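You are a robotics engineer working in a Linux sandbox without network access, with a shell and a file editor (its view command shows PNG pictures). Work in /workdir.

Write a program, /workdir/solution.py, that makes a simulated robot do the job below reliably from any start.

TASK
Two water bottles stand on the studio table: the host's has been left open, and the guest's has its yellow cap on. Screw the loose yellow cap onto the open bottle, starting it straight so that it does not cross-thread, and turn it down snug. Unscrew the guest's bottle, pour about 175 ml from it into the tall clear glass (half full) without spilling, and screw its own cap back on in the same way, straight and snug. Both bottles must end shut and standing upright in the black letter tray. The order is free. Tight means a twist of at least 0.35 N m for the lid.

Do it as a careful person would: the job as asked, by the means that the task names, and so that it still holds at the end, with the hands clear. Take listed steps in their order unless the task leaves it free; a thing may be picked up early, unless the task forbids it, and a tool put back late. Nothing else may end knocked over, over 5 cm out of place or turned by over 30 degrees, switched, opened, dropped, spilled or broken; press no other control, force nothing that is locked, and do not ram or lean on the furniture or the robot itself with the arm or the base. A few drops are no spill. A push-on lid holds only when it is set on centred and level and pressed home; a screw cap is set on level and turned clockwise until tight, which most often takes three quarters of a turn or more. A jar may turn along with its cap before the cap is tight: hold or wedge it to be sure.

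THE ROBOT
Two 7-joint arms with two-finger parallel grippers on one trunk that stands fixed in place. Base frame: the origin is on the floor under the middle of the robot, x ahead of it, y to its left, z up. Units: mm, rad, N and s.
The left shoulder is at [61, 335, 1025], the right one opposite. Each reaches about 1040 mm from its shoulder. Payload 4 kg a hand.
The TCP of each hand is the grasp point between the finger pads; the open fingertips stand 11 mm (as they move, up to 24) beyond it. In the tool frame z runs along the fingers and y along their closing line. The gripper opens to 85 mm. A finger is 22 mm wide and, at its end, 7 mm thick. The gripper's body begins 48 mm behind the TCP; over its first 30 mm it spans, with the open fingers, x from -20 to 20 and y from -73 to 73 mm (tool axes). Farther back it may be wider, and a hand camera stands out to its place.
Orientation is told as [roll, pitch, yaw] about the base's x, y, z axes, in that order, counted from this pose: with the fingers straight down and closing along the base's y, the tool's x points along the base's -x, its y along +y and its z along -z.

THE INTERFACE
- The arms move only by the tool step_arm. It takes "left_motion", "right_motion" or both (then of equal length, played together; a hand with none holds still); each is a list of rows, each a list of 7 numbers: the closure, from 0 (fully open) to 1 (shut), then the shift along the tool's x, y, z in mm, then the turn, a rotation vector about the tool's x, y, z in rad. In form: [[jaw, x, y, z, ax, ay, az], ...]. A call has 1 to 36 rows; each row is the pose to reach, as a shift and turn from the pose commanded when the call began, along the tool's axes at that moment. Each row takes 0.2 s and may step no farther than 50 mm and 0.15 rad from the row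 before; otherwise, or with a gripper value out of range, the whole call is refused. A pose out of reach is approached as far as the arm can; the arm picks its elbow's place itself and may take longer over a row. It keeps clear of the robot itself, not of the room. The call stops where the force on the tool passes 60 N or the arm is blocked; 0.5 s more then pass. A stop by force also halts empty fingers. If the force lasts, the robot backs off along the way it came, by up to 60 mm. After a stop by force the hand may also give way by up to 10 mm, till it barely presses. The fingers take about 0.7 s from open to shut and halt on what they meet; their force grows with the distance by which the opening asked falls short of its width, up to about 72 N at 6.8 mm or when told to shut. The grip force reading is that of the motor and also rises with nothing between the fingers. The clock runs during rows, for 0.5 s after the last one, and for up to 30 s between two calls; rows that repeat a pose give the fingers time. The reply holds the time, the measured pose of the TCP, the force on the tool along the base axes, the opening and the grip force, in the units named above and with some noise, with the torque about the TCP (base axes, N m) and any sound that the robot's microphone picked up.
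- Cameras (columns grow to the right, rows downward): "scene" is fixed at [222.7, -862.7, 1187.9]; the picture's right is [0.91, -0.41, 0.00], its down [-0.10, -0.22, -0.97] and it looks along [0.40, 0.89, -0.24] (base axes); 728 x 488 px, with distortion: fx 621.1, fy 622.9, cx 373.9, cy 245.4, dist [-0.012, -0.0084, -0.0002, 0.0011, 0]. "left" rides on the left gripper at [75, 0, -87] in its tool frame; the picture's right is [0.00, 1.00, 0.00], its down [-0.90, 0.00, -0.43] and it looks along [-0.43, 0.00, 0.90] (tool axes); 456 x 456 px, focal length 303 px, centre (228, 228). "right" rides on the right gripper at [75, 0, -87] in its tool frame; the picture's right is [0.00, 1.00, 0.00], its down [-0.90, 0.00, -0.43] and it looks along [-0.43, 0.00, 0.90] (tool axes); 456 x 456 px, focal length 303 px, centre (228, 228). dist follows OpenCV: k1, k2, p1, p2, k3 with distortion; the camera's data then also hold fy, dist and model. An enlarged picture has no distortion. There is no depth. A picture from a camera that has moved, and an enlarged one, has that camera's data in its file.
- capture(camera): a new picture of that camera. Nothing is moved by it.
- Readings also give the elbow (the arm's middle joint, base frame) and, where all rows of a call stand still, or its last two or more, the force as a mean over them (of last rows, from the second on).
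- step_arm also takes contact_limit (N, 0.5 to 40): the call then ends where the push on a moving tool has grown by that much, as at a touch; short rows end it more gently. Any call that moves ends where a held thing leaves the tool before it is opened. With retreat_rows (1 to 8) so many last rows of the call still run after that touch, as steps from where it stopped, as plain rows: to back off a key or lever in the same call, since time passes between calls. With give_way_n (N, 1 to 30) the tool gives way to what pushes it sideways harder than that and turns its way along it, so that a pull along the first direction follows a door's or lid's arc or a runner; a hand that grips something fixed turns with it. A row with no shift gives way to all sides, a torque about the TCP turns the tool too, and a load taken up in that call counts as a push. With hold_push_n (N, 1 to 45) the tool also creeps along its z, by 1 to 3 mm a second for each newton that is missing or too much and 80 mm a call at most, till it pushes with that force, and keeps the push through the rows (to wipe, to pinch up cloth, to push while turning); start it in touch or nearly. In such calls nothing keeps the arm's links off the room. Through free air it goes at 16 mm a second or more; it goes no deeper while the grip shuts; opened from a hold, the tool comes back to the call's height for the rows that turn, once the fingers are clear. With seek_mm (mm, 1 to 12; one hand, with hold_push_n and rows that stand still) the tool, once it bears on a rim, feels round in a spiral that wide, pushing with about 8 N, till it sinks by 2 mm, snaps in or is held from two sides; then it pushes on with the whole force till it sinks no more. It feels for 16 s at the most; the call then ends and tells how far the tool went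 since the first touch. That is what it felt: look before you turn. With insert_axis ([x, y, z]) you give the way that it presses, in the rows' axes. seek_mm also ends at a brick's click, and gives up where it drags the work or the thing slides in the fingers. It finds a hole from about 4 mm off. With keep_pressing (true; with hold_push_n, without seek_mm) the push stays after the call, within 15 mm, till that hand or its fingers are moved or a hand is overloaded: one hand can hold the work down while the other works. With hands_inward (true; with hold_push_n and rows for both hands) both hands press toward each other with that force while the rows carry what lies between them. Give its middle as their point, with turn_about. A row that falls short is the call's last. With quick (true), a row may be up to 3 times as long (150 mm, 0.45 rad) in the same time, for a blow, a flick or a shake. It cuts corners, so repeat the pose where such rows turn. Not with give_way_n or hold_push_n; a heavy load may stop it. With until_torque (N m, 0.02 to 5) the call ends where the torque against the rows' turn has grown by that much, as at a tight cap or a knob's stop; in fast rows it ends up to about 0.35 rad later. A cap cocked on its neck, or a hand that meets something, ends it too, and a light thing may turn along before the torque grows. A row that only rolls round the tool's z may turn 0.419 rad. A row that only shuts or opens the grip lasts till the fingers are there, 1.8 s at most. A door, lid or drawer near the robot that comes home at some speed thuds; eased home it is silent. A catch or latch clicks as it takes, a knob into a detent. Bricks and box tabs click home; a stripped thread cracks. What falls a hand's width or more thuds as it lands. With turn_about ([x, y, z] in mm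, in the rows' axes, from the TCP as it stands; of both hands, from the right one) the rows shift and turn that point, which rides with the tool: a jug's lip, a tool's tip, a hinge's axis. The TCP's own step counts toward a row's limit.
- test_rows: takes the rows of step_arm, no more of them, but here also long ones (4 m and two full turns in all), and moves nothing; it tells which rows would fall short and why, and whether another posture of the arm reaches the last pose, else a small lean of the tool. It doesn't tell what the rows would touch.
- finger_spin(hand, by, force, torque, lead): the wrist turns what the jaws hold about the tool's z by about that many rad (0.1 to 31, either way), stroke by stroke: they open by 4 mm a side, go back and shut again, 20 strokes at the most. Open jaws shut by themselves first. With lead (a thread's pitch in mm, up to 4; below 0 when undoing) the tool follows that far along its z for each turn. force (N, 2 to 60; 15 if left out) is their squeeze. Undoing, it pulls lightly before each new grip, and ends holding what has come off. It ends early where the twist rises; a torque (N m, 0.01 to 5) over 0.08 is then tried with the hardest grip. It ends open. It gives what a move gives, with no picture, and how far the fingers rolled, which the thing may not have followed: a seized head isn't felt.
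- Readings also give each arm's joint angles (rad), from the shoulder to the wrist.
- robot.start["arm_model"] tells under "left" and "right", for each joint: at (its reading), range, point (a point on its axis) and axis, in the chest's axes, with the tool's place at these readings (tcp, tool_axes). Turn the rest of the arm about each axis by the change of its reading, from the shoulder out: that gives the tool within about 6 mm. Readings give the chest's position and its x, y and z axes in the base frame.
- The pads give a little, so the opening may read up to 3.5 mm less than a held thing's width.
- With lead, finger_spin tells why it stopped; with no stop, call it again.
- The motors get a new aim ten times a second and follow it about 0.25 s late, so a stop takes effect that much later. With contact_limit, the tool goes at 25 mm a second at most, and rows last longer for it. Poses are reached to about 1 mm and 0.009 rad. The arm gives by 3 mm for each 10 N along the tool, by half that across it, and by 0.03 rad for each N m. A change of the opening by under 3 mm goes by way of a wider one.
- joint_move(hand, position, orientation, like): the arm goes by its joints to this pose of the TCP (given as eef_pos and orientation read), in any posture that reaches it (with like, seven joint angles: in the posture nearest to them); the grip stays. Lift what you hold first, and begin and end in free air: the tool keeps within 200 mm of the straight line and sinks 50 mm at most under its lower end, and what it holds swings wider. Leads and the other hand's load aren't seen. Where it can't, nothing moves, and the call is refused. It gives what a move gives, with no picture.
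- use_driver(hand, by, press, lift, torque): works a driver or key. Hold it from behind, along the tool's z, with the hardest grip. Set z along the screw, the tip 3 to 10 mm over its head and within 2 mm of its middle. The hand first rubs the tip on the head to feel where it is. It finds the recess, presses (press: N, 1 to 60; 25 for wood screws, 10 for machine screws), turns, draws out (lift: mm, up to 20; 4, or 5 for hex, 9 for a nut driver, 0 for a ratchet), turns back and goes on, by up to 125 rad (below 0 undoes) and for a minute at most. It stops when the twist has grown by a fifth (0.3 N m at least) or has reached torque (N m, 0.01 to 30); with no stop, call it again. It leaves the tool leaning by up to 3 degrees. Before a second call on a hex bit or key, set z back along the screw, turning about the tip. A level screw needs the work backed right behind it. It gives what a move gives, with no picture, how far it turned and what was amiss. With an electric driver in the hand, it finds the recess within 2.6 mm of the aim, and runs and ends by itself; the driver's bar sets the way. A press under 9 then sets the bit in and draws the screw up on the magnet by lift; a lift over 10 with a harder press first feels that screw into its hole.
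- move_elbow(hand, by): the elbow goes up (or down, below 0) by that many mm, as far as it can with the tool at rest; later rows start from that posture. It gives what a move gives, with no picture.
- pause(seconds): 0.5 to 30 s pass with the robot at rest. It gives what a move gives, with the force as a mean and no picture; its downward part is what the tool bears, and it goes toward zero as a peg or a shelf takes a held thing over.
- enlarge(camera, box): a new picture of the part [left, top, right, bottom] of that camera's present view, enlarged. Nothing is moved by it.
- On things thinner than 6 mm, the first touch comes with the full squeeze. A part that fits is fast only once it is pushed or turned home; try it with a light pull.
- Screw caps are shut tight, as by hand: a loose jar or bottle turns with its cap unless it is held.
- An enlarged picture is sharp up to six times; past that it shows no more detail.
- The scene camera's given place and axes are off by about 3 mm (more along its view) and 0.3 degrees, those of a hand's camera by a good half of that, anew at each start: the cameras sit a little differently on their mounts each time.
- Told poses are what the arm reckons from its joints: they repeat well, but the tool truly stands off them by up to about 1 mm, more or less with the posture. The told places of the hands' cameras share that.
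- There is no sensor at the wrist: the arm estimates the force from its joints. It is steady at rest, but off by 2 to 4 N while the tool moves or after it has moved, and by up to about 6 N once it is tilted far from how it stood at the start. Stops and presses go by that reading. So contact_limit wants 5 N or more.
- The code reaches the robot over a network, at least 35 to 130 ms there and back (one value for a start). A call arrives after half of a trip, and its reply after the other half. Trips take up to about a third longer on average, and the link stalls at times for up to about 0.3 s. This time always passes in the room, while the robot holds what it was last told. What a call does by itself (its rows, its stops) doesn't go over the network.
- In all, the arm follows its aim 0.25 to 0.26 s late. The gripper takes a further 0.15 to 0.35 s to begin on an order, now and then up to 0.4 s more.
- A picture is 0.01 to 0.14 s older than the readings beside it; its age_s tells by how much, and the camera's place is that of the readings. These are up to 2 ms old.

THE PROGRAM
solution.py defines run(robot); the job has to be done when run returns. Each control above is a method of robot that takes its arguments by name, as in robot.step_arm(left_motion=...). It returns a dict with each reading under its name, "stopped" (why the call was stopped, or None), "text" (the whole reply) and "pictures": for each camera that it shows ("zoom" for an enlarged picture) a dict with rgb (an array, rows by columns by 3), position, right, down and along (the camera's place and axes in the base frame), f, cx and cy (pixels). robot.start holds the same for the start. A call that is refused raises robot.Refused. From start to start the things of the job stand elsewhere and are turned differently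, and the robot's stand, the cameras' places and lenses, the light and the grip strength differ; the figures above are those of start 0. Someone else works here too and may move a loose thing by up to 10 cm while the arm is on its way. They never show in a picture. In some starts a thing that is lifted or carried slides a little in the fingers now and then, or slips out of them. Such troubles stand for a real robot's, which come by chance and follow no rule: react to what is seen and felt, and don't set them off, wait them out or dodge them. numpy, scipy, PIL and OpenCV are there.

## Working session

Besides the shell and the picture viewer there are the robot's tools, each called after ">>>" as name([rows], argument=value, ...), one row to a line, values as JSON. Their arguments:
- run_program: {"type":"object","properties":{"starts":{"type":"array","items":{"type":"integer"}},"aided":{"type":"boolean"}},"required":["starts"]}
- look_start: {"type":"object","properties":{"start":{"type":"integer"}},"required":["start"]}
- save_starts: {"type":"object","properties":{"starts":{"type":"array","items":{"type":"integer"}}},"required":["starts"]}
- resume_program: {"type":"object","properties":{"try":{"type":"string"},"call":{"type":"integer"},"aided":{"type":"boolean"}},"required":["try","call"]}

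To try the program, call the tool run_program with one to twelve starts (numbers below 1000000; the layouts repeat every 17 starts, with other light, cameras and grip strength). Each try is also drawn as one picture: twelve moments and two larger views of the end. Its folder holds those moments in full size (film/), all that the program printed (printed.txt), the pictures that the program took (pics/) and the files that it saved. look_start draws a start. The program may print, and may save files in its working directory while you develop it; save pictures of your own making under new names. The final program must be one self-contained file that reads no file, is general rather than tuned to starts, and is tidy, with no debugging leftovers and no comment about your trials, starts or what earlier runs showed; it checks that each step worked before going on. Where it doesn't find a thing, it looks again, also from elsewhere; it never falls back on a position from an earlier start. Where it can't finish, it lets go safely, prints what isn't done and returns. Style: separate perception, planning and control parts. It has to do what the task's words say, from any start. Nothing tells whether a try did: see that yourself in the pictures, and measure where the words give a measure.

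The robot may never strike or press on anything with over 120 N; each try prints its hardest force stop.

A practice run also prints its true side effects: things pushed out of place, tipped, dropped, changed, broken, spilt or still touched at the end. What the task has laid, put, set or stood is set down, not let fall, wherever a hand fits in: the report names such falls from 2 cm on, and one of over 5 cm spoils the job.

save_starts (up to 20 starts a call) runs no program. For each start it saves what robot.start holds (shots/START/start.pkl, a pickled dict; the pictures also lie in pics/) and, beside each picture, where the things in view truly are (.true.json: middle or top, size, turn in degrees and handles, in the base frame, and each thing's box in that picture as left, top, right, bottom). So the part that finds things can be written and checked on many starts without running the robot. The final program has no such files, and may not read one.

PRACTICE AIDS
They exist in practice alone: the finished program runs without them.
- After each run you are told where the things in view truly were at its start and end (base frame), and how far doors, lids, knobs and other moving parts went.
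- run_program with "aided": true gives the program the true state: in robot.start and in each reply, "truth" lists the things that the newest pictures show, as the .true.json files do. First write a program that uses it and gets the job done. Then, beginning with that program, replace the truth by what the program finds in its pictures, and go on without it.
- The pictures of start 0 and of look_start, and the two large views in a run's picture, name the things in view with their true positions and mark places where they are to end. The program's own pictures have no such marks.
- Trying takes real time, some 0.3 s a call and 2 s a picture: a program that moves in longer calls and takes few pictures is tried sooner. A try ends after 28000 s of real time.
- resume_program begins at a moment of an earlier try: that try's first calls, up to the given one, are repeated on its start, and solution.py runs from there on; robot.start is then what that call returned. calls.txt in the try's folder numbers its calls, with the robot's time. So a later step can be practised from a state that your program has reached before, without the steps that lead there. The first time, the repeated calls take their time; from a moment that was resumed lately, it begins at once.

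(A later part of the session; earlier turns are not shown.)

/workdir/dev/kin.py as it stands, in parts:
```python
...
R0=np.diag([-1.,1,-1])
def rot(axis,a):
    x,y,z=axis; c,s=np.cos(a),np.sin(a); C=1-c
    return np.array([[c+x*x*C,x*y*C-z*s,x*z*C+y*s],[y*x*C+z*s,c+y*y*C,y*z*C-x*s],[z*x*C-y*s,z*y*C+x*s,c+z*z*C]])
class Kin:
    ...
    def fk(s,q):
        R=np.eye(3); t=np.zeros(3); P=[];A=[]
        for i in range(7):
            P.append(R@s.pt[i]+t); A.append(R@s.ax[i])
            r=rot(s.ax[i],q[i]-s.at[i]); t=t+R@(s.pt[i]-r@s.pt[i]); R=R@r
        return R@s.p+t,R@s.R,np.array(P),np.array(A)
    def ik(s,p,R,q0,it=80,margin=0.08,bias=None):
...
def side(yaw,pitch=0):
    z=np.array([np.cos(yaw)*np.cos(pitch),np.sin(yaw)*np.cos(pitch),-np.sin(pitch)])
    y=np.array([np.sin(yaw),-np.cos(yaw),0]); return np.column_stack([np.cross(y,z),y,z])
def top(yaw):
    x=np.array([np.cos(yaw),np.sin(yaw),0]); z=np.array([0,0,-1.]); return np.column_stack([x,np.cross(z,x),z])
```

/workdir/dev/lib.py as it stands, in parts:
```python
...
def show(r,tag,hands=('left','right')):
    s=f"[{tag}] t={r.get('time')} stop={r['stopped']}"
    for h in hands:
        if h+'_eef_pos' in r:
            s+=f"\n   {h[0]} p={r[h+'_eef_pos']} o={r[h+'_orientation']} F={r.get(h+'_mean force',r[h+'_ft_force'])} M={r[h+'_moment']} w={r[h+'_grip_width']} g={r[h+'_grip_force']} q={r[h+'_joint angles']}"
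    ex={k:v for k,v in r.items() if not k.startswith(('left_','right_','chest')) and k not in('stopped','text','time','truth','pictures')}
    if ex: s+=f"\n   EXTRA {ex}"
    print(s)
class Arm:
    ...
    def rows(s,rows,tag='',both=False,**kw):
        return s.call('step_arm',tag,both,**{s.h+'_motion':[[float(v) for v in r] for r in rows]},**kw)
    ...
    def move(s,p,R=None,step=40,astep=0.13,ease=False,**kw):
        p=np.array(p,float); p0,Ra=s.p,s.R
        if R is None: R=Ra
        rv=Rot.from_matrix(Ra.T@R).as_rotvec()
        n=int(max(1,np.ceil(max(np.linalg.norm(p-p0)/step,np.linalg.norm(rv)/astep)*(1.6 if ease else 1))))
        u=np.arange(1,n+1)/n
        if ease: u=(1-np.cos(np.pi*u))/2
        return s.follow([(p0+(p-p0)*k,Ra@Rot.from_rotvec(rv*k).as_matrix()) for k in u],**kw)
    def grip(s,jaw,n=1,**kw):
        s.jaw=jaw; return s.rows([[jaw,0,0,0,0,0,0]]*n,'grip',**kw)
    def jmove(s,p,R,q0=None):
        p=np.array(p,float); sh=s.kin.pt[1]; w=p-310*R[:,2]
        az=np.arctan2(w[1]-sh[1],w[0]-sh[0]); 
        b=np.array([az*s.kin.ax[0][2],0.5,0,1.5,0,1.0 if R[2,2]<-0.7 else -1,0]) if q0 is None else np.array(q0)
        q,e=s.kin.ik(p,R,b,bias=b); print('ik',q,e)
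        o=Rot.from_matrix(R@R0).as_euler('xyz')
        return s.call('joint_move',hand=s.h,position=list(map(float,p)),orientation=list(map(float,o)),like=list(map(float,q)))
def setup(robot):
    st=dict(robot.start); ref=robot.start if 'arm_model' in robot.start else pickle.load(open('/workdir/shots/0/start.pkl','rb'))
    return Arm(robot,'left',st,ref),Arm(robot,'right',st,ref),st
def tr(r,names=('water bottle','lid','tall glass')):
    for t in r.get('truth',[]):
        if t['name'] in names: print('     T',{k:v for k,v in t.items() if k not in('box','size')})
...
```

```bash
cd /workdir; grep -v "^     T" runs/005_start0/printed.txt | grep -v "joints allow a turn about the tool's z of\": \[[-0-9., ]*\]}" | cut -c1-260 | head -70; cat runs/005_start0/calls.txt | sed -n 54,90p | tr '\n' ';'
```

```text
[right step_arm ] t=76.7 stop=None
   r p=[647.7, -357.8, 1097.4] o=[0.018, -0.017, 0.454] F=[1.0, -0.9, -1.0] M=[0.37, 0.18, -0.11] w=60.1 g=0.1 q=[0.131, 0.749, 0.62, 0.648, -0.447, 1.822, -2.454]
[right step_arm ] t=79.3 stop=None
   r p=[450.0, -399.9, 1129.7] o=[0.0, -0.003, 1.644] F=[1.0, 2.0, 1.4] M=[-0.22, 0.21, -0.16] w=60.1 g=0.1 q=[0.164, 0.199, 0.449, 1.382, -0.089, 1.581, -1.222]
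[left pause ] t=81.0 stop=None
   l p=[648.5, -358.2, 865.0] o=[-0.002, 1.36, 2.254] F=[-1.61, -1.81, -0.42] M=[0.21, 0.06, 0.29] w=60.1 g=27.1 q=[0.834, 1.229, -0.031, 1.196, 0.059, -0.641, -0.01]
[left step_arm ] t=82.3 stop=None
   l p=[648.4, -357.7, 894.0] o=[-0.002, 1.358, 2.262] F=[-1.2, -2.2, -4.4] M=[0.36, -0.06, 0.25] w=60.1 g=27.0 q=[0.84, 1.171, -0.028, 1.216, 0.038, -0.606, 0.0]
[left pause ] t=84.0 stop=None
   l p=[648.4, -357.9, 894.3] o=[-0.002, 1.358, 2.271] F=[-0.26, -1.55, -4.24] M=[0.2, -0.04, 0.27] w=60.1 g=26.7 q=[0.848, 1.171, -0.019, 1.216, 0.017, -0.604, 0.007]
[left step_arm ] t=85.5 stop=None
   l p=[648.7, -358.1, 954.4] o=[-0.002, 1.36, 2.26] F=[-0.1, -1.6, -4.4] M=[0.39, -0.18, 0.16] w=60.1 g=26.7 q=[0.838, 1.066, -0.033, 1.232, 0.037, -0.517, 0.003]
[left step_arm ] t=87.9 stop=None
   l p=[589.0, -150.4, 955.2] o=[-0.005, 1.361, 2.269] F=[0.8, -2.1, -5.1] M=[0.34, -0.14, 0.29] w=60.1 g=26.8 q=[0.599, 0.815, -0.058, 1.967, 0.255, -1.0, -0.049]
[left step_arm ] t=89.5 stop=None
   l p=[590.1, -149.6, 881.6] o=[-0.002, 1.363, 2.264] F=[-1.0, -1.3, -4.7] M=[0.19, -0.02, 0.39] w=60.1 g=27.1 q=[0.592, 1.0, -0.054, 1.939, 0.264, -1.154, -0.009]
[left pause ] t=91.1 stop=None
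   l p=[589.9, -149.8, 881.9] o=[-0.002, 1.363, 2.262] F=[-0.74, -2.34, -4.09] M=[0.29, 0.03, 0.38] w=60.1 g=26.7 q=[0.593, 0.998, -0.054, 1.939, 0.262, -1.152, -0.009]
[left step_arm ] t=94.5 stop=stopped in row 14 (left hand): the force on the tool changed by as much as was asked; the commanded pose now lies on the row's line, as far along as the tool got
   l p=[591.3, -150.4, 869.0] o=[-0.005, 1.363, 2.269] F=[0.6, -1.6, -2.6] M=[0.43, -0.03, 0.29] w=60.1 g=26.5 q=[0.597, 1.03, -0.056, 1.927, 0.246, -1.173, 0.002]
   EXTRA {"left joints allow a turn about the tool's z of": [5.061, -5.411], 'stopped in row 14 (left hand)': "the force on the tool changed by as much as was asked; the commanded pose now lies on the row's line, as far along as the tool got"}
[left pause ] t=96.1 stop=None
   l p=[590.1, -149.9, 869.1] o=[0.0, 1.362, 2.274] F=[-0.3, -1.6, -4.02] M=[0.24, 0.0, 0.38] w=60.1 g=26.5 q=[0.597, 1.03, -0.056, 1.93, 0.246, -1.175, 0.002]
[left step_arm grip] t=97.6 stop=None
   l p=[590.2, -150.0, 869.4] o=[-0.004, 1.363, 2.271] F=[0.14, -1.42, -1.55] M=[0.33, 0.06, 0.39] w=85.2 g=0.1 q=[0.597, 1.03, -0.056, 1.93, 0.246, -1.175, 0.003]
[left step_arm ] t=99.0 stop=None
   l p=[532.7, -81.2, 889.3] o=[-0.002, 1.361, 2.272] F=[0.4, -2.2, -0.3] M=[0.33, -0.11, 0.22] w=85.2 g=0.1 q=[0.539, 0.956, -0.047, 2.225, 0.291, -1.389, 0.051]
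[left step_arm ] t=100.7 stop=None
   l p=[532.9, -80.4, 1069.1] o=[-0.004, 1.361, 2.271] F=[-1.0, -2.1, -0.9] M=[0.13, -0.17, 0.26] w=85.2 g=0.0 q=[0.504, 0.433, -0.084, 2.194, 0.361, -0.862, -0.145]
[left step_arm ] t=102.7 stop=None
   l p=[490.8, 49.4, 1071.9] o=[0.009, 1.361, 2.534] F=[0.0, -2.1, -1.7] M=[0.28, -0.14, 0.44] w=85.2 g=0.1 q=[0.103, 0.298, -0.497, 2.529, 0.005, -1.009, 0.14]
[left step_arm ] t=104.3 stop=None
   l p=[491.5, 51.0, 1069.9] o=[0.012, 1.362, 2.536] F=[-1.0, -1.4, -1.4] M=[0.14, -0.2, 0.36] w=85.2 g=0.1 q=[-0.091, 0.358, -0.737, 2.527, -0.052, -1.025, 0.258]
[left step_arm ] t=105.5 stop=None
   l p=[492.1, 52.7, 1068.2] o=[0.012, 1.36, 2.545] F=[-0.1, -1.4, -1.2] M=[0.3, -0.13, 0.32] w=85.2 g=0.1 q=[-0.225, 0.436, -0.944, 2.527, -0.148, -1.051, 0.403]
[left step_arm grip] t=106.7 stop=None
   l p=[491.1, 53.1, 1068.1] o=[0.011, 1.362, 2.543] F=[-0.54, -1.99, -0.14] M=[0.38, 0.05, 0.38] w=56.4 g=0.0 q=[-0.225, 0.435, -0.942, 2.531, -0.148, -1.054, 0.401]
[left step_arm ] t=108.6 stop=None
   l p=[491.1, 52.4, 1158.3] o=[0.003, 1.357, 2.883] F=[0.6, -1.8, 0.2] M=[0.22, 0.22, 0.32] w=56.4 g=0.0 q=[0.234, 0.089, -0.761, 2.288, -1.038, -0.88, 0.716]
[left step_arm ] t=111.0 stop=None
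   l p=[531.4, -10.2, 954.5] o=[-0.002, 1.363, 2.526] F=[-0.5, -1.6, -0.6] M=[0.24, -0.01, 0.37] w=56.4 g=0.0 q=[0.211, 0.862, -0.579, 2.403, -0.087, -1.417, 0.435]
[left step_arm ] t=112.3 stop=None
   l p=[529.7, -9.6, 880.1] o=[-0.002, 1.363, 2.524] F=[-0.7, -2.5, 0.2] M=[0.54, 0.1, 0.5] w=56.4 g=0.0 q=[0.265, 1.108, -0.482, 2.374, 0.023, -1.623, 0.443]
[left step_arm ] t=115.8 stop=None
   l p=[530.1, -10.1, 860.3] o=[-0.002, 1.363, 2.534] F=[-0.1, -2.5, 0.0] M=[0.28, 0.0, 0.34] w=56.4 g=0.0 q=[0.272, 1.175, -0.476, 2.353, 0.033, -1.667, 0.459]
[right step_arm ] t=119.6 stop=None
   r p=[530.7, -10.9, 1069.7] o=[-0.002, 0.004, 0.642] F=[0.0, 0.1, -0.7] M=[0.21, 0.22, -0.21] w=60.1 g=0.0 q=[0.77, 0.663, 0.424, 0.866, -0.257, 1.656, -2.95]
[right step_arm ] t=121.3 stop=None
   r p=[530.3, -9.7, 974.2] o=[0.004, -0.003, 0.642] F=[-0.5, 1.3, -1.2] M=[-0.1, -0.05, 0.02] w=60.1 g=0.1 q=[0.799, 0.686, 0.415, 1.136, -0.267, 1.367, -2.915]
[right step_arm grip] t=123.7 stop=None
   l p=[530.1, -10.1, 860.5] o=[-0.002, 1.363, 2.534] F=[-1.07, -1.1, 0.41] M=[0.32, 0.01, 0.32] w=56.4 g=0.1 q=[0.272, 1.175, -0.476, 2.353, 0.033, -1.665, 0.459]
   r p=[529.6, -8.5, 973.7] o=[0.004, -0.003, 0.642] F=[-0.34, 0.6, -1.42] M=[0.32, 0.12, -0.11] w=24.1 g=0.0 q=[0.801, 0.688, 0.415, 1.138, -0.269, 1.365, -2.918]
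[right step_arm turn -0.05] t=125.0 stop=None
   l p=[530.1, -10.1, 860.5] o=[-0.002, 1.363, 2.534] F=[-0.7, -1.0, 0.2] M=[0.26, 0.04, 0.21] w=56.4 g=0.0 q=[0.272, 1.175, -0.476, 2.353, 0.033, -1.665, 0.459]
   r p=[529.7, -8.6, 974.2] o=[0.003, -0.004, 0.689] F=[1.7, 0.0, -0.4] M=[0.01, 0.19, -0.03] w=24.1 g=0.0 q=[0.796, 0.686, 0.405, 1.136, -0.262, 1.365, -2.875]
[]
[right step_arm turn -0.05] t=125.8 stop=None
   l p=[530.1, -10.1, 860.5] o=[-0.002, 1.363, 2.534] F=[-1.1, -1.2, -0.2] M=[0.22, -0.04, 0.29] w=56.4 g=0.0 q=[0.272, 1.175, -0.476, 2.353, 0.033, -1.665, 0.459]
   r p=[529.2, -8.3, 973.5] o=[0.004, -0.002, 0.744] F=[1.2, -0.3, 0.7] M=[0.36, 0.01, 0.0] w=24.1 g=0.0 q=[0.791, 0.686, 0.391, 1.136, -0.253, 1.363, -2.826]
[]
[right step_arm turn -0.05] t=126.6 stop=None
   l p=[530.1, -10.1, 860.5] o=[-0.002, 1.363, 2.534] F=[-1.2, -0.6, -0.3] M=[0.25, 0.0, 0.25] w=56.4 g=0.0 q=[0.272, 1.175, -0.476, 2.353, 0.033, -1.667, 0.459]
   r p=[529.8, -8.5, 973.9] o=[0.004, -0.003, 0.786] F=[1.2, -0.9, 0.0] M=[0.42, 0.21, -0.1] w=24.1 g=0.1 q=[0.785, 0.684, 0.382, 1.134, -0.248, 1.363, -2.787]
[]
[right step_arm turn -0.05] t=127.4 stop=None
   l p=[530.1, -10.1, 860.5] o=[-0.002, 1.363, 2.534] F=[-1.3, -0.8, -0.8] M=[0.23, -0.06, 0.25] w=56.4 g=0.1 q=[0.272, 1.175, -0.476, 2.353, 0.033, -1.665, 0.459]
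   r p=[530.0, -8.8, 974.1] o=[0.003, -0.004, 0.841] F=[0.5, -1.2, -0.2] M=[0.1, 0.06, -0.16] w=24.1 g=0.0 q=[0.778, 0.684, 0.37, 1.134, -0.239, 1.361, -2.737]
[]
[right step_arm turn -0.05] t=128.3 stop=None
   l p=[530.1, -10.1, 860.5] o=[-0.002, 1.363, 2.534] F=[-1.2, -1.1, -1.2] M=[0.29, -0.13, 0.29] w=56.4 g=0.1 q=[0.272, 1.175, -0.476, 2.353, 0.033, -1.665, 0.459]
54 76.7 s step_arm;55 79.3 s step_arm;56 81.0 s pause;57 82.3 s step_arm;58 84.0 s pause;59 84.1 s capture;60 85.5 s step_arm;61 87.9 s step_arm;62 88.1 s capture;63 89.5 s step_arm;64 91.1 s pause;65 94.5 s step_arm;66 96.1 s pause;67 96.2 s capture;68 97.6 s step_arm;69 97.8 s capture;70 99.0 s step_arm;71 99.1 s capture;72 100.7 s step_arm;73 102.7 s step_arm;74 102.8 s capture;75 104.3 s step_arm;76 104.5 s capture;77 105.5 s step_arm;78 106.7 s step_arm;79 106.8 s capture;80 108.6 s step_arm;81 111.0 s step_arm;82 112.3 s step_arm;83 115.8 s step_arm;84 116.0 s capture;85 119.6 s step_arm;86 119.7 s capture;87 121.3 s step_arm;88 121.5 s capture;89 123.7 s step_arm;90 123.8 s capture;
```

```bash
cd /workdir/dev; cat > reach.py <<'E'
from kin import *
import json
D=np.radians
d=pickle.load(open('../shots/0/start.pkl','rb')); K=Kin(d,'left'); sh=K.pt[1]
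def solve(p,R):
    w=p-309.5*R[:,2]; az=np.arctan2(w[1]-sh[1],w[0]-sh[0])
    dist=np.linalg.norm(w-sh)
    if dist<255 or dist>720: return None
    a,b=420.8,314.3
    q4=np.arccos((dist**2-a*a-b*b)/(2*a*b)); el=np.arctan2(np.hypot(*(w-sh)[:2]),(w-sh)[2]); q2=el-np.arctan2(b*np.sin(q4),a+b*np.cos(q4))
    F=rot([0,0,1],az)@rot([0,1,0],q2+q4); M=F.T@R@np.diag([-1,-1,1.])
    q5,q6,q7=Rot.from_matrix(M).as_euler('ZYZ')
    wr=lambda x:(x+np.pi)%(2*np.pi)-np.pi
    return np.array([-az,q2,0,q4,wr(q5+np.pi),-q6,wr(q7+np.pi)])
def marg(q): return -1 if q is None else min(2.53-q[3],2.04-abs(q[5]),3.05-abs(q[6]),3.05-abs(q[4]))
def pour_pose(G,yaw,sgn,phi,pitch=D(12)):
    h=np.array([np.cos(yaw),np.sin(yaw),0]); Q=rot(h,sgn*phi); a=Q@[0,0,1.]; u=np.cross(h,[0,0,1.])*sgn
    return G+[0,0,185]-a*98-u*15, Q@side(yaw,pitch)
if __name__=='__main__':
  ys=np.arange(-120,121,15)
  print('yaw    ',' '.join(f'{y:4d}' for y in ys))
  for s in range(17):
    th=json.load(open(f'../shots/{s}/pics/000_scene.true.json'))['things']
    G=np.array([t['centre'][:2]+[750] for t in th if t['name']=='tall glass'][0]); B=np.array([t['centre'][:2]+[865] for t in th if t['name']=='water bottle' and t['centre'][1]>0][0])
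    o=[]
    for y in ys:
        h=np.array([np.cos(D(y)),np.sin(D(y)),0]); m=min(marg(solve(B-h*b+[0,0,z],side(D(y),D(12)))) for b in (0,60) for z in(0,160))
        rel=(G-B)[:2]; al=np.clip(-rel@h[:2],0,420); c=np.linalg.norm(rel+al*h[:2])
        o.append('   .' if m<0.08 else ('   g' if c<130 else f'{m:4.1f}'))
    print(f'{s:2d} grip',' '.join(o))
    for sg in (1,-1):
        print(f'   p {sg:+d}',' '.join((lambda m:'   .' if m<0.08 else f'{m:4.1f}')(min(marg(solve(*pour_pose(G,D(y),sg,D(f)))) for f in (0,30,60,85))) for y in ys))
E
python3 reach.py
```

```text
yaw     -120 -105  -90  -75  -60  -45  -30  -15    0   15   30   45   60   75   90  105  120
 0 grip    .    g    g    g  0.3    .    .    .    .    .  0.4  0.5  0.3  0.1    .    .    .
   p +1    .    .  0.3  0.5  0.6  0.6  0.4  0.2  0.1  0.1  0.3  0.5  0.4  0.2    .    .    .
   p -1    .    .    .  0.3  0.4  0.4  0.2  0.1  0.1  0.3  0.4  0.6  0.6  0.4  0.2    .    .
 1 grip    .    .    g    g  0.3    .    .    .    .    .  0.2  0.5  0.3  0.1    .    .    .
   p +1    .    .  0.1  0.3  0.5  0.6  0.5  0.3  0.1    .    .  0.2  0.4  0.4  0.2    .    .
   p -1    .    .    .  0.1  0.3  0.5  0.3    .    .    .  0.2  0.4  0.6  0.5  0.4  0.2    .
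 2 grip    .    .    g    g    g    g  0.1    .    .  0.2  0.5  0.6  0.4  0.1    .    .    .
   p +1    .    .    .  0.4  0.5  0.6  0.5  0.3  0.2  0.1  0.2  0.3  0.5  0.3  0.1    .    .
   p -1    .    .    .  0.2  0.4  0.5  0.3  0.2  0.1  0.2  0.3  0.6  0.6  0.5  0.4    .    .
 3 grip    .    .  0.3  0.5  0.7    g    g    .    g    g  0.6  0.6  0.3    .    .    .    .
   p +1  0.1  0.3  0.4  0.5  0.3    .    .    .    .    .    .  0.3  0.4  0.2    .    .    .
   p -1    .  0.2  0.4  0.3    .    .    .    .    .    .  0.2  0.5  0.4  0.3  0.2    .    .
 4 grip    .    .  0.3  0.5  0.4  0.1    .    .    .    .  0.3  0.5  0.4  0.1    .    .    .
   p +1    .    .    .    .  0.5  0.7  0.7  0.5  0.4  0.3  0.3  0.5  0.5  0.4  0.2    .    .
   p -1    .    .    .    .  0.3  0.5  0.5  0.4  0.3  0.3  0.5  0.7  0.7  0.6  0.4    .    .
 5 grip    .    g    g    g    .    .    .    .    .    .  0.2  0.4  0.2    .    .    .    .
   p +1    .  0.1  0.3  0.4  0.5  0.3    .    .    .    .    .  0.1  0.4  0.4  0.2    .    .
   p -1    .    .  0.2  0.4  0.3    .    .    .    .    .  0.1  0.3  0.5  0.4  0.3  0.1    .
 6 grip    .    .  0.3  0.5    g    g    g    .    .    g    g    g  0.3    .    .    .    .
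   p +1  0.1  0.3  0.4  0.5  0.3    .    .    .    .    .  0.1  0.4  0.4  0.2    .    .    .
   p -1    .  0.2  0.4  0.3    .    .    .    .    .  0.1  0.3  0.5  0.4  0.3  0.1    .    .
 7 grip    .    .  0.1    g    g    g    g    .    .  0.2  0.4  0.7  0.5  0.2    .    .    .
   p +1    .    .  0.2  0.3  0.5  0.5  0.3    .    .    .    .    .  0.2  0.4  0.3    .    .
   p -1    .    .    .  0.3  0.4  0.3    .    .    .    .    .  0.2  0.5  0.5  0.4  0.2    .
 8 grip    .    .    g    g    g  0.3    .    .    .  0.1  0.4  0.6  0.4  0.1    .    .    .
   p +1    .    .  0.1  0.3  0.5  0.6  0.5  0.3  0.1    .    .  0.2  0.4  0.4  0.2    .    .
   p -1    .    .    .  0.1  0.3  0.5  0.3  0.1    .  0.1  0.2  0.4  0.6  0.5  0.4  0.2    .
 9 grip    .    .    g    g    g  0.3    .    .    .    .  0.2  0.5  0.4  0.2    .    .    .
   p +1    .    .    .  0.3  0.4  0.5  0.6  0.3  0.1    .    .  0.1  0.3  0.5  0.3  0.1    .
   p -1    .    .    .    .  0.3  0.4  0.3  0.1    .    .  0.1  0.3  0.5  0.5  0.4  0.3    .
10 grip    .    g    g    g  0.3    .    .    .    .    .  0.3  0.5  0.3  0.1    .    .    .
   p +1    .    .  0.2  0.4  0.5  0.6  0.3  0.1    .    .    .  0.2  0.5  0.3  0.2    .    .
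   p -1    .    .    .  0.2  0.4  0.4  0.1    .    .    .  0.2  0.4  0.5  0.5  0.3  0.1    .
11 grip    .    .    g    g  0.4  0.1    .    .    .    .  0.2  0.5  0.4  0.2    .    .    .
   p +1    .    .    .  0.2  0.4  0.5  0.6  0.4  0.2    .    .    .  0.2  0.4  0.4  0.2    .
   p -1    .    .    .    .  0.2  0.4  0.4  0.2    .    .    .  0.2  0.4  0.6  0.5  0.4  0.2
12 grip    .    .    g    g  0.3    .    .    .    .    .  0.1  0.4  0.4  0.2    .    .    .
   p +1    .    .    .  0.2  0.4  0.5  0.5  0.3  0.1    .    .    .  0.1  0.4  0.4  0.2    .
   p -1    .    .    .    .  0.2  0.4  0.3  0.1    .    .    .  0.1  0.3  0.5  0.5  0.3  0.2
13 grip    .  0.1  0.4    g    g    g    .    .  0.1  0.4  0.7  0.5  0.2    .    .    .    .
   p +1    .  0.2  0.4  0.5  0.4  0.2    .    .    .    .    .  0.2  0.4  0.3  0.1    .    .
   p -1    .  0.1  0.3  0.4  0.2    .    .    .    .    .  0.2  0.4  0.5  0.3  0.2    .    .
14 grip    .    g    g    g    g    .    .    .    .  0.2  0.5  0.4  0.2    .    .    .    .
   p +1    .    .  0.1  0.3  0.4  0.5  0.3    .    .    .    .    .    .  0.3  0.4  0.2    .
   p -1    .    .    .  0.2  0.4  0.3    .    .    .    .    .    .  0.3  0.5  0.4  0.3  0.1
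15 grip    .    .    g    g    g  0.1    .    .    .  0.1  0.4  0.5  0.3  0.1    .    .    .
   p +1    .    .  0.1  0.3  0.5  0.6  0.4  0.2    .    .    .  0.2  0.4  0.4  0.2    .    .
   p -1    .    .    .  0.2  0.4  0.5  0.2    .    .    .  0.2  0.4  0.6  0.5  0.4  0.2    .
16 grip    .    .  0.3    g    g    .    .    .    .    .  0.3  0.5  0.3  0.1    .    .    .
   p +1    .    .  0.1  0.3  0.4  0.5  0.3    .    .    .    .    .    .  0.1  0.3  0.4  0.2
   p -1    .    .    .  0.2  0.4  0.3    .    .    .    .    .    .    .  0.3  0.4  0.4  0.2
```

```bash
cd /workdir; python3 - <<'E'
import re
s=open('dev/kin.py').read()
s+='''
def analytic(K,p,R):
    sh=K.pt[1]; w=p-309.5*R[:,2]; az=np.arctan2(w[1]-sh[1],w[0]-sh[0]); dist=np.clip(np.linalg.norm(w-sh),245,734)
    a,b=420.8,314.3
    q4=np.arccos((dist**2-a*a-b*b)/(2*a*b)); el=np.arctan2(np.hypot(*(w-sh)[:2]),(w-sh)[2]); q2=el-np.arctan2(b*np.sin(q4),a+b*np.cos(q4))
    F=rot([0,0,1],az)@rot([0,1,0],q2+q4); M=F.T@R@np.diag([-1,-1,1.])
    q5,q6,q7=Rot.from_matrix(M).as_euler('ZYZ')
    wr=lambda x:(x+np.pi)%(2*np.pi)-np.pi
    if abs(q5)>np.pi/2: q5,q6,q7=wr(q5+np.pi),-q6,wr(q7+np.pi)
    return np.array([-az,q2,0,q4,q5,q6,q7]) if K.ax[0][2]<0 else np.array([az,q2,0,q4,-q5,q6,-q7])
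'''
open('dev/kin.py','w').write(s)
s=open('dev/lib.py').read()
a=s.index("        p=np.array(p,float); sh=s.kin.pt[1]"); b=s.index("        o=Rot.from_matrix(R@R0)")
s=s[:a]+"        p=np.array(p,float); q,e=s.kin.ik(p,R,analytic(s.kin,p,R) if q0 is None else q0); print('ik',q,e)\n"+s[b:]
s=s.replace("""if not k.startswith(('left_','right_','chest'))""","""if 'joints allow' not in k and not k.startswith(('left_','right_','chest','stopped in'))""")
open('dev/lib.py','w').write(s)
E
cd dev; python3 -c "
from lib import *
d=pickle.load(open('../shots/0/start.pkl','rb'))
for h in ('left','right'):
  K=Kin(d,h)
  for p,R in [([530,-10,870],side(D(-50),D(12))),([530,-10,1070],top(-1.5)),([530,-10,1070],top(1.0)),([450,10,1050],side(D(70),D(12)))]:
    q=analytic(K,np.array(p,float),R); pp,RR,_,_=K.fk(q); print(h,q,pp-p,np.abs(RR-R).max())
"
cd ..; cat > solution.py <<'E'
import sys; sys.path.insert(0,'/workdir/dev')
from lib import *
def run(robot):
    L,R,st=setup(robot); sc=pickle.load(open('/workdir/shots/0/start.pkl','rb'))['pictures']['scene']
    def cap(c):
        r=robot.capture(camera=c); tr(r); return r['pictures'][c]
    R.jaw=0.3; L.jaw=0.3
    B=np.array([537,204,750.]); W=np.array([530,-10,754.])
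    L.jmove(B+[0,0,340],top(0)); cap('left')
    L.move(B+[0,0,226],top(0),step=25); cap('left'); L.grip(0.72); cap('left')
    L.move(B+[0,0,226+85],top(0),ease=True)
    L.move(W+[0,0,226+81],top(0),ease=True); cap('left')
    L.move(W+[0,0,226+8],top(0),ease=True)
    L.move(W+[0,0,226-8],top(0),step=1.5,contact_limit=6)
    L.grip(0.2); cap('left'); L.move(W+[0,0,330]); cap('left')
    yaw=D(-45); S=side(yaw,D(12)); h=np.array([np.cos(yaw),np.sin(yaw),0]); G=W+[0,0,115]
    L.jaw=0; L.jmove(G-h*50+[0,0,220],S); cap('left')
    L.move(G-h*50,S); cap('left')
    L.move(G,S,step=20); L.grip(0.35); cap('left')
    R.jmove(W+[0,0,310],top(-1.9)); cap('right')
    R.move(W+[0,0,228],top(-1.9),step=20); cap('right')
    R.grip(0.73,both=True); cap('right'); cap('left')
    def turn(a,n,dz=0,**kw):
        r=R.rows([[R.jaw,0,0,dz*k/n,0,0,a*k/n] for k in range(1,n+1)],f'turn {a}',both=True,**kw); 
        print([(t['name'][:3],t['centre'],t['yaw'],t['tilt']) for t in r['truth'] if t['name'] in('lid','water bottle') and abs(t['centre'][1]+10)<30]); return r
    for k in range(5): turn(-0.05,1)
    for k in range(5): turn(-0.8,3,-0.7)
    for k in range(4): turn(-0.3,2,-0.5)
    cap('right'); cap('left')
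    R.move(R.p+[0,0,20],step=3,contact_limit=12,both=True); cap('right'); cap('left')
E
```

```text
left [ 0.392  1.028  0.     2.318  0.47  -1.543  0.094] [-2.02  -6.481 -0.041] 0.00025304052461738724
left [ 0.635  0.695  0.     0.775 -0.     1.671  0.865] [-2.052 -6.4   -0.003] 0.00014683359033261512
left [ 0.635  0.695  0.     0.775  0.     1.671 -1.635] [-2.07  -6.366 -0.003] 0.00012385927169988875
left [ 1.133  1.102  0.     0.795  1.028  2.199 -2.164] [-2.434 -5.699 -0.314] 0.00027800616888934426
right [ 1.115  1.248  0.     1.114  1.125  1.701 -2.437] [-3.642  4.86  -0.306] 0.00019773813248291638
right [ 0.607  0.653  0.     0.853 -0.     1.636 -2.107] [-3.238  5.707 -0.021] 0.00022427348097070476
right [0.607 0.653 0.    0.853 0.    1.636 0.393] [-3.179  5.72  -0.021] 0.0001891783422307558
right [ 0.209  0.431  0.     2.338  1.115 -1.178 -0.341] [-3.055  5.631 -0.151] 0.0002515124508964961
```

>>> resume_program(try="runs/005_start0", call=72, aided=true)

```text
start 0: the program ran to its end; ended at 166 s after 48 calls; force stops 0; side effects: water is still touched; water/cap is still touched; picture: runs/006_start0/film.png
truly, at the start (base frame, mm): water bottle middle [648.0, -359.0, 856.0], turned 138.0 degrees; letter tray middle [570.0, -50.0, 782.0], turned 0.0 degrees; water bottle middle [537.0, 204.0, 856.0], turned -65.0 degrees; tall glass middle [626.0, 311.0, 825.0], turned 60.0 degrees; lid middle [537.0, 204.0, 960.0], turned -65.0 degrees; guest boom swivel middle [754.0, 121.0, 847.0], turned to -0.0 degrees (shut 0.0, open 40.0)
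truly, at the end (base frame, mm): water bottle middle [588.0, -149.0, 860.0], turned 143.0 degrees; letter tray middle [570.0, -50.0, 782.0], turned 0.0 degrees; water bottle middle [530.0, -9.0, 860.0], turned -61.0 degrees; tall glass middle [626.0, 311.0, 825.0], turned 60.0 degrees; lid middle [531.0, -10.0, 989.0], turned -113.0 degrees; lid middle [588.0, -149.0, 964.0], turned 4.0 degrees; guest boom swivel middle [754.0, 121.0, 847.0], turned to -0.0 degrees (shut 0.0, open 40.0); index card middle [780.0, -50.0, 750.0], its own corners [[739.0, 11.0, 750.0], [745.0, -116.0, 750.0], [821.0, -112.0, 750.0], [815.0, 15.0, 750.0]], 100% lying open; host boom swivel middle [764.0, -237.0, 847.0], turned to -0.0 degrees (shut 0.0, open 40.0); sticky notes middle [780.0, 235.0, 755.0], turned -84.0 degrees; binder clip middle [760.0, -340.0, 758.0], turned -70.0 degrees; highlighter middle [752.0, 369.0, 758.0], turned 8.0 degrees
truly, parts that move: guest boom swivel turns from 0 (shut) to 40 (open) degrees: -0 at the start, -0 to -0 on the way, -0 at the end; host boom swivel turns from 0 (shut) to 40 (open) degrees: -0 at the start, -0 to -0 on the way, -0 at the end; guest gain knob turns from 0 (shut) to 270 (open) degrees: 135 at the start, 135 to 135 on the way, 135 at the end; guest mute button slides from 0 (shut) to 2 (open) mm: -0 at the start, -0 to -0 on the way, -0 at the end; guest fader slides from 0 (shut) to 60 (open) mm: 60 at the start, 60 to 60 on the way, 60 at the end; host boom arm turns from 0 (shut) to 45 (open) degrees: -0 at the start, -0 to -0 on the way, -0 at the end
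, -9.0, 861.0], 'yaw': -61.0, 'tilt': 0, 'foot_top_z': [754.0, 967.0]}
     T {'name': 'tall glass', 'centre': [626.0, 311.0, 825.0], 'yaw': 60.0, 'tilt': 0, 'foot_top_z': [750.0, 900.0]}
     T {'name': 'lid', 'centre': [530.0, -9.0, 969.0], 'yaw': -113.0, 'tilt': 0, 'foot_top_z': [963.0, 976.0]}
     T {'name': 'lid', 'centre': [589.0, -149.0, 964.0], 'yaw': 4.0, 'tilt': 0, 'foot_top_z': [957.0, 970.0]}
     T {'name': 'water bottle', 'centre': [589.0, -149.0, 860.0], 'yaw': 143.0, 'tilt': 0, 'foot_top_z': [754.0, 967.0]}
     T {'name': 'water bottle', 'centre': [530.0, -9.0, 861.0], 'yaw': -61.0, 'tilt': 0, 'foot_top_z': [754.0, 967.0]}
     T {'name': 'tall glass', 'centre': [626.0, 311.0, 825.0], 'yaw': 60.0, 'tilt': 0, 'foot_top_z': [750.0, 900.0]}
     T {'name': 'lid', 'centre': [530.0, -10.0, 969.0], 'yaw': -113.0, 'tilt': 0, 'foot_top_z': [963.0, 976.0]}
     T {'name': 'lid', 'centre': [589.0, -149.0, 964.0], 'yaw': 4.0, 'tilt': 0, 'foot_top_z': [957.0, 970.0]}
[right step_arm ] t=166.1 stop=None
   l p=[530.7, -9.7, 870.2] o=[0.004, 1.365, 2.365] F=[1.0, 0.0, 0.9] M=[0.54, 0.1, 0.11] w=61.6 g=57.3 q=[0.08, 1.14, -0.487, 2.339, 0.332, -1.454, 0.518]
   r p=[530.8, -10.0, 1007.0] o=[0.005, -0.002, 0.405] F=[0.3, 0.0, -2.2] M=[0.08, 0.11, -0.15] w=31.2 g=70.9 q=[0.127, 1.04, -1.504, 1.019, 1.077, 1.784, 2.361]
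     T {'name': 'water bottle', 'centre': [588.0, -149.0, 860.0], 'yaw': 143.0, 'tilt': 0, 'foot_top_z': [754.0, 967.0]}
     T {'name': 'water bottle', 'centre': [530.0, -9.0, 860.0], 'yaw': -61.0, 'tilt': 0, 'foot_top_z': [754.0, 967.0]}
     T {'name': 'tall glass', 'centre': [626.0, 311.0, 825.0], 'yaw': 60.0, 'tilt': 0, 'foot_top_z': [750.0, 900.0]}
     T {'name': 'lid', 'centre': [531.0, -10.0, 989.0], 'yaw': -113.0, 'tilt': 0, 'foot_top_z': [983.0, 996.0]}
     T {'name': 'lid', 'centre': [588.0, -149.0, 964.0], 'yaw': 4.0, 'tilt': 0, 'foot_top_z': [957.0, 970.0]}
     T {'name': 'water bottle', 'centre': [588.0, -149.0, 860.0], 'yaw': 143.0, 'tilt': 0, 'foot_top_z': [754.0, 967.0]}
     T {'name': 'water bottle', 'centre': [530.0, -9.0, 860.0], 'yaw': -61.0, 'tilt': 0, 'foot_top_z': [754.0, 967.0]}
     T {'name': 'tall glass', 'centre': [626.0, 311.0, 825.0], 'yaw': 60.0, 'tilt': 0, 'foot_top_z': [750.0, 900.0]}
     T {'name': 'lid', 'centre': [531.0, -10.0, 989.0], 'yaw': -113.0, 'tilt': 0, 'foot_top_z': [983.0, 996.0]}
     T {'name': 'lid', 'centre': [588.0, -149.0, 964.0], 'yaw': 4.0, 'tilt': 0, 'foot_top_z': [957.0, 970.0]}
```

```bash
cd /workdir; grep -v "^     T" runs/006_start0/printed.txt | sed 's/ q=.*//' | cut -c1-200 | grep -v "^ik" ; grep "T {'name': 'water bottle', 'centre': \[58" runs/006_start0/printed.txt | uniq -c; tail -1 runs/006_start0/calls.txt
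```

```text
[left joint_move ] t=109.6 stop=None
   l p=[536.8, 203.8, 1090.9] o=[-0.003, 0.004, 3.136] F=[0.9, -1.3, -0.7] M=[0.19, 0.09, -0.06] w=85.2 g=0.0
[left step_arm ] t=111.3 stop=None
   l p=[536.3, 203.8, 974.8] o=[0.004, -0.005, -3.138] F=[0.7, -0.5, 1.0] M=[0.23, 0.1, 0.11] w=60.1 g=0.1
[left step_arm grip] t=113.6 stop=None
   l p=[536.3, 204.1, 975.2] o=[0.004, -0.003, -3.138] F=[0.71, -0.7, 1.37] M=[0.19, 0.07, 0.0] w=31.6 g=70.0
[left step_arm ] t=115.2 stop=None
   l p=[537.1, 203.8, 1061.2] o=[-0.004, 0.0, -3.138] F=[0.1, 0.5, -7.3] M=[-0.1, 0.11, -0.12] w=31.6 g=70.0
[left step_arm ] t=117.7 stop=None
   l p=[530.2, -10.3, 1061.1] o=[0.004, -0.003, 3.138] F=[0.3, -0.8, -6.6] M=[0.2, 0.12, -0.07] w=31.6 g=70.4
[left step_arm ] t=119.0 stop=None
   l p=[529.7, -9.9, 988.3] o=[-0.002, 0.002, -3.138] F=[-1.0, -1.2, -5.2] M=[0.13, 0.09, 0.01] w=31.6 g=70.6
[left step_arm ] t=121.6 stop=stopped in row 10 (left hand): the force on the tool changed by as much as was asked; the commanded pose now lies on the row's line, as far along as the tool got
   l p=[530.6, -9.6, 979.2] o=[-0.002, -0.002, -3.138] F=[0.0, -0.4, -2.9] M=[0.06, 0.04, -0.01] w=31.6 g=70.0
[left step_arm grip] t=123.0 stop=None
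   l p=[530.6, -9.6, 979.4] o=[-0.002, 0.0, -3.138] F=[0.06, -0.38, -0.16] M=[0.17, 0.03, 0.08] w=68.0 g=0.0
[left step_arm ] t=124.4 stop=None
   l p=[529.5, -9.6, 1083.0] o=[-0.002, 0.0, -3.138] F=[0.4, 0.7, -1.6] M=[-0.01, 0.13, -0.07] w=68.0 g=0.1
[left joint_move ] t=132.9 stop=None
   l p=[494.8, 25.2, 1089.6] o=[-0.01, 1.354, 2.344] F=[0.0, -2.6, -0.8] M=[0.41, 0.01, 0.33] w=68.0 g=0.1
[left step_arm ] t=135.3 stop=None
   l p=[494.7, 24.0, 867.8] o=[0.01, 1.367, 2.365] F=[-1.3, -1.7, -0.9] M=[0.3, -0.05, 0.48] w=85.2 g=0.0
[left step_arm ] t=136.8 stop=None
   l p=[530.4, -10.2, 869.7] o=[0.01, 1.365, 2.367] F=[-0.3, -1.6, -0.2] M=[0.26, 0.17, 0.33] w=85.2 g=0.0
[left step_arm grip] t=139.0 stop=None
   l p=[530.5, -9.7, 869.8] o=[0.012, 1.365, 2.369] F=[0.15, -2.0, 0.16] M=[0.38, 0.11, 0.34] w=62.4 g=70.5
[right joint_move ] t=143.5 stop=None
   r p=[529.6, -9.7, 1064.4] o=[-0.002, 0.003, 1.244] F=[1.2, -2.4, -1.7] M=[0.5, 0.03, -0.03] w=60.1 g=0.0
[right step_arm ] t=145.3 stop=None
   r p=[529.8, -10.0, 981.0] o=[0.0, -0.002, 1.245] F=[0.1, -1.0, -0.3] M=[0.26, -0.03, 0.1] w=60.1 g=0.1
[right step_arm grip] t=147.6 stop=None
   l p=[530.4, -9.7, 869.8] o=[0.012, 1.365, 2.367] F=[-1.07, -1.21, -0.18] M=[0.33, 0.02, 0.31] w=62.4 g=69.7
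   r p=[530.9, -10.2, 981.7] o=[0.002, -0.004, 1.236] F=[0.73, -0.95, -0.14] M=[0.0, -0.25, -0.05] w=31.2 g=70.6
[right step_arm turn -0.05] t=148.7 stop=None
   l p=[530.7, -9.3, 870.0] o=[0.005, 1.365, 2.377] F=[-2.1, -2.0, -0.2] M=[0.31, -0.1, 0.9] w=62.4 g=70.1
   r p=[530.5, -9.6, 981.5] o=[-0.002, -0.005, 1.271] F=[0.4, 0.4, -0.7] M=[0.14, -0.24, -0.49] w=31.2 g=70.2
[('wat', [531.0, -9.0, 861.0], -63.0, 0), ('lid', [531.0, -9.0, 964.0], -63.0, 0)]
[right step_arm turn -0.05] t=150.3 stop=None
   l p=[530.6, -9.4, 870.1] o=[0.002, 1.363, 2.377] F=[-1.4, -1.2, -0.8] M=[0.22, 0.03, 0.59] w=61.6 g=57.4
   r p=[530.3, -9.5, 981.5] o=[0.0, -0.005, 1.325] F=[1.0, 0.7, 0.0] M=[0.15, 0.0, -0.46] w=31.2 g=70.4
[('wat', [530.0, -9.0, 861.0], -60.0, 0), ('lid', [530.0, -9.0, 964.0], -60.0, 0)]
[right step_arm turn -0.05] t=151.1 stop=None
   l p=[530.7, -9.6, 870.1] o=[-0.009, 1.363, 2.372] F=[-1.2, -4.1, 0.2] M=[0.41, 0.09, 0.96] w=61.6 g=57.2
   r p=[530.3, -9.9, 981.6] o=[0.0, -0.007, 1.368] F=[1.4, 1.3, 0.5] M=[0.19, -0.07, -0.72] w=31.2 g=70.5
[('wat', [530.0, -9.0, 861.0], -60.0, 0), ('lid', [530.0, -10.0, 964.0], -57.0, 0)]
[right step_arm turn -0.05] t=151.9 stop=None
   l p=[530.8, -9.4, 870.1] o=[0.001, 1.363, 2.381] F=[-1.9, -3.0, -0.5] M=[0.26, -0.03, 0.99] w=61.6 g=57.3
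   r p=[530.6, -9.6, 981.6] o=[0.0, -0.007, 1.423] F=[0.5, 1.0, 0.2] M=[0.05, 0.01, -0.73] w=31.2 g=70.4
[('wat', [531.0, -9.0, 861.0], -60.0, 0), ('lid', [531.0, -9.0, 964.0], -54.0, 0)]
[right step_arm turn -0.05] t=152.7 stop=None
   l p=[530.8, -9.6, 870.1] o=[-0.007, 1.361, 2.372] F=[-2.6, -3.6, 0.3] M=[0.43, 0.11, 1.04] w=61.6 g=56.8
   r p=[530.5, -9.9, 981.7] o=[0.0, -0.009, 1.466] F=[0.6, 1.9, -0.2] M=[0.24, 0.02, -0.7] w=31.2 g=70.5
[('wat', [531.0, -9.0, 861.0], -60.0, 0), ('lid', [531.0, -10.0, 964.0], -52.0, 0)]
[right step_arm turn -0.8] t=154.1 stop=None
   l p=[530.7, -9.8, 870.1] o=[-0.005, 1.365, 2.356] F=[-1.0, -3.3, -2.0] M=[0.14, -0.38, 0.38] w=61.6 g=57.0
   r p=[530.6, -9.8, 982.4] o=[-0.004, -0.004, 2.29] F=[2.2, 2.0, -1.4] M=[0.06, 0.11, -0.18] w=31.2 g=70.7
[('wat', [530.0, -9.0, 861.0], -61.0, 0), ('lid', [530.0, -10.0, 965.0], -5.0, 0)]
[right step_arm turn -0.8] t=155.3 stop=None
   l p=[530.6, -10.1, 870.2] o=[-0.012, 1.367, 2.349] F=[-0.5, -2.0, -0.6] M=[0.35, -0.1, 0.21] w=61.6 g=57.3
   r p=[530.3, -9.9, 982.9] o=[-0.003, 0.002, 3.089] F=[1.4, 0.4, -3.5] M=[0.13, 0.02, 0.05] w=31.2 g=70.3
[('wat', [530.0, -10.0, 861.0], -61.0, 0), ('lid', [530.0, -10.0, 965.0], 41.0, 0)]
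[right step_arm turn -0.8] t=156.7 stop=None
   l p=[530.7, -10.2, 870.2] o=[-0.012, 1.365, 2.351] F=[-0.1, -2.6, 0.1] M=[0.34, -0.11, 0.36] w=61.6 g=57.9
   r p=[530.4, -10.0, 983.4] o=[0.0, 0.0, -2.393] F=[-0.5, 0.8, -0.5] M=[0.12, 0.01, 0.05] w=31.2 g=70.3
[('wat', [531.0, -10.0, 861.0], -61.0, 0), ('lid', [530.0, -10.0, 966.0], 87.0, 0)]
[right step_arm turn -0.8] t=158.1 stop=None
   l p=[530.9, -10.1, 870.2] o=[-0.004, 1.365, 2.358] F=[0.3, -1.9, -0.8] M=[0.31, -0.07, 0.15] w=61.6 g=57.0
   r p=[530.6, -9.7, 983.9] o=[0.002, 0.0, -1.595] F=[1.2, -0.2, -3.3] M=[0.24, 0.21, -0.08] w=31.2 g=70.7
[('wat', [531.0, -10.0, 861.0], -61.0, 0), ('lid', [531.0, -10.0, 966.0], 133.0, 0)]
[right step_arm turn -0.8] t=159.5 stop=None
   l p=[531.0, -9.9, 870.2] o=[0.0, 1.363, 2.361] F=[0.0, -2.7, 0.8] M=[0.47, 0.11, 0.45] w=61.6 g=56.9
   r p=[530.7, -9.7, 984.4] o=[0.002, 0.0, -0.791] F=[-0.1, 0.4, -3.0] M=[0.31, -0.05, -0.15] w=31.2 g=70.3
[('wat', [531.0, -10.0, 861.0], -61.0, 0), ('lid', [531.0, -10.0, 967.0], 179.0, 0)]
[right step_arm turn -0.3] t=160.6 stop=None
   l p=[530.8, -9.8, 870.2] o=[0.0, 1.363, 2.361] F=[0.5, -1.9, 0.8] M=[0.47, 0.1, 0.31] w=61.6 g=56.9
   r p=[530.5, -9.7, 984.6] o=[0.002, 0.0, -0.498] F=[-0.4, 1.0, -4.5] M=[-0.03, -0.07, -0.12] w=31.2 g=70.6
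[('wat', [531.0, -10.0, 861.0], -61.0, 0), ('lid', [531.0, -10.0, 967.0], -164.0, 0)]
[right step_arm turn -0.3] t=161.8 stop=None
   l p=[530.7, -9.6, 870.2] o=[0.002, 1.363, 2.363] F=[0.0, -2.5, 0.2] M=[0.35, -0.05, 0.44] w=61.6 g=57.0
   r p=[530.7, -9.8, 986.4] o=[0.004, -0.002, -0.194] F=[0.6, 0.4, -1.7] M=[-0.01, 0.21, -0.33] w=31.2 g=70.5
[('wat', [530.0, -9.0, 861.0], -61.0, 0), ('lid', [531.0, -10.0, 969.0], -147.0, 0)]
[right step_arm turn -0.3] t=162.8 stop=None
   l p=[530.7, -9.7, 870.2] o=[0.0, 1.363, 2.361] F=[-0.3, -1.7, -0.6] M=[0.4, -0.21, 0.37] w=61.6 g=57.5
   r p=[530.6, -10.1, 985.9] o=[0.005, -0.001, 0.106] F=[-2.0, 1.1, -1.0] M=[0.06, -0.37, -0.13] w=31.2 g=71.0
[('wat', [530.0, -9.0, 861.0], -61.0, 0), ('lid', [531.0, -10.0, 968.0], -130.0, 0)]
[right step_arm turn -0.3] t=163.8 stop=None
   l p=[530.7, -9.7, 870.2] o=[0.002, 1.365, 2.363] F=[0.5, -0.5, 0.6] M=[0.46, 0.0, 0.21] w=61.6 g=57.4
   r p=[530.2, -9.8, 987.4] o=[0.005, -0.002, 0.405] F=[0.1, -0.3, -1.8] M=[0.21, -0.01, -0.08] w=31.2 g=70.9
[('wat', [530.0, -9.0, 861.0], -61.0, 0), ('lid', [530.0, -9.0, 970.0], -113.0, 0)]
[right step_arm ] t=166.1 stop=None
   l p=[530.7, -9.7, 870.2] o=[0.004, 1.365, 2.365] F=[1.0, 0.0, 0.9] M=[0.54, 0.1, 0.11] w=61.6 g=57.3
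   r p=[530.8, -10.0, 1007.0] o=[0.005, -0.002, 0.405] F=[0.3, 0.0, -2.2] M=[0.08, 0.11, -0.15] w=31.2 g=70.9
      9      T {'name': 'water bottle', 'centre': [588.0, -149.0, 860.0], 'yaw': 143.0, 'tilt': 0, 'foot_top_z': [754.0, 967.0]}
      2      T {'name': 'water bottle', 'centre': [589.0, -149.0, 860.0], 'yaw': 143.0, 'tilt': 0, 'foot_top_z': [754.0, 967.0]}
      2      T {'name': 'water bottle', 'centre': [588.0, -149.0, 860.0], 'yaw': 143.0, 'tilt': 0, 'foot_top_z': [754.0, 967.0]}
      2      T {'name': 'water bottle', 'centre': [589.0, -149.0, 860.0], 'yaw': 143.0, 'tilt': 0, 'foot_top_z': [754.0, 967.0]}
      2      T {'name': 'water bottle', 'centre': [588.0, -149.0, 860.0], 'yaw': 143.0, 'tilt': 0, 'foot_top_z': [754.0, 967.0]}
120 166.3 s capture
```

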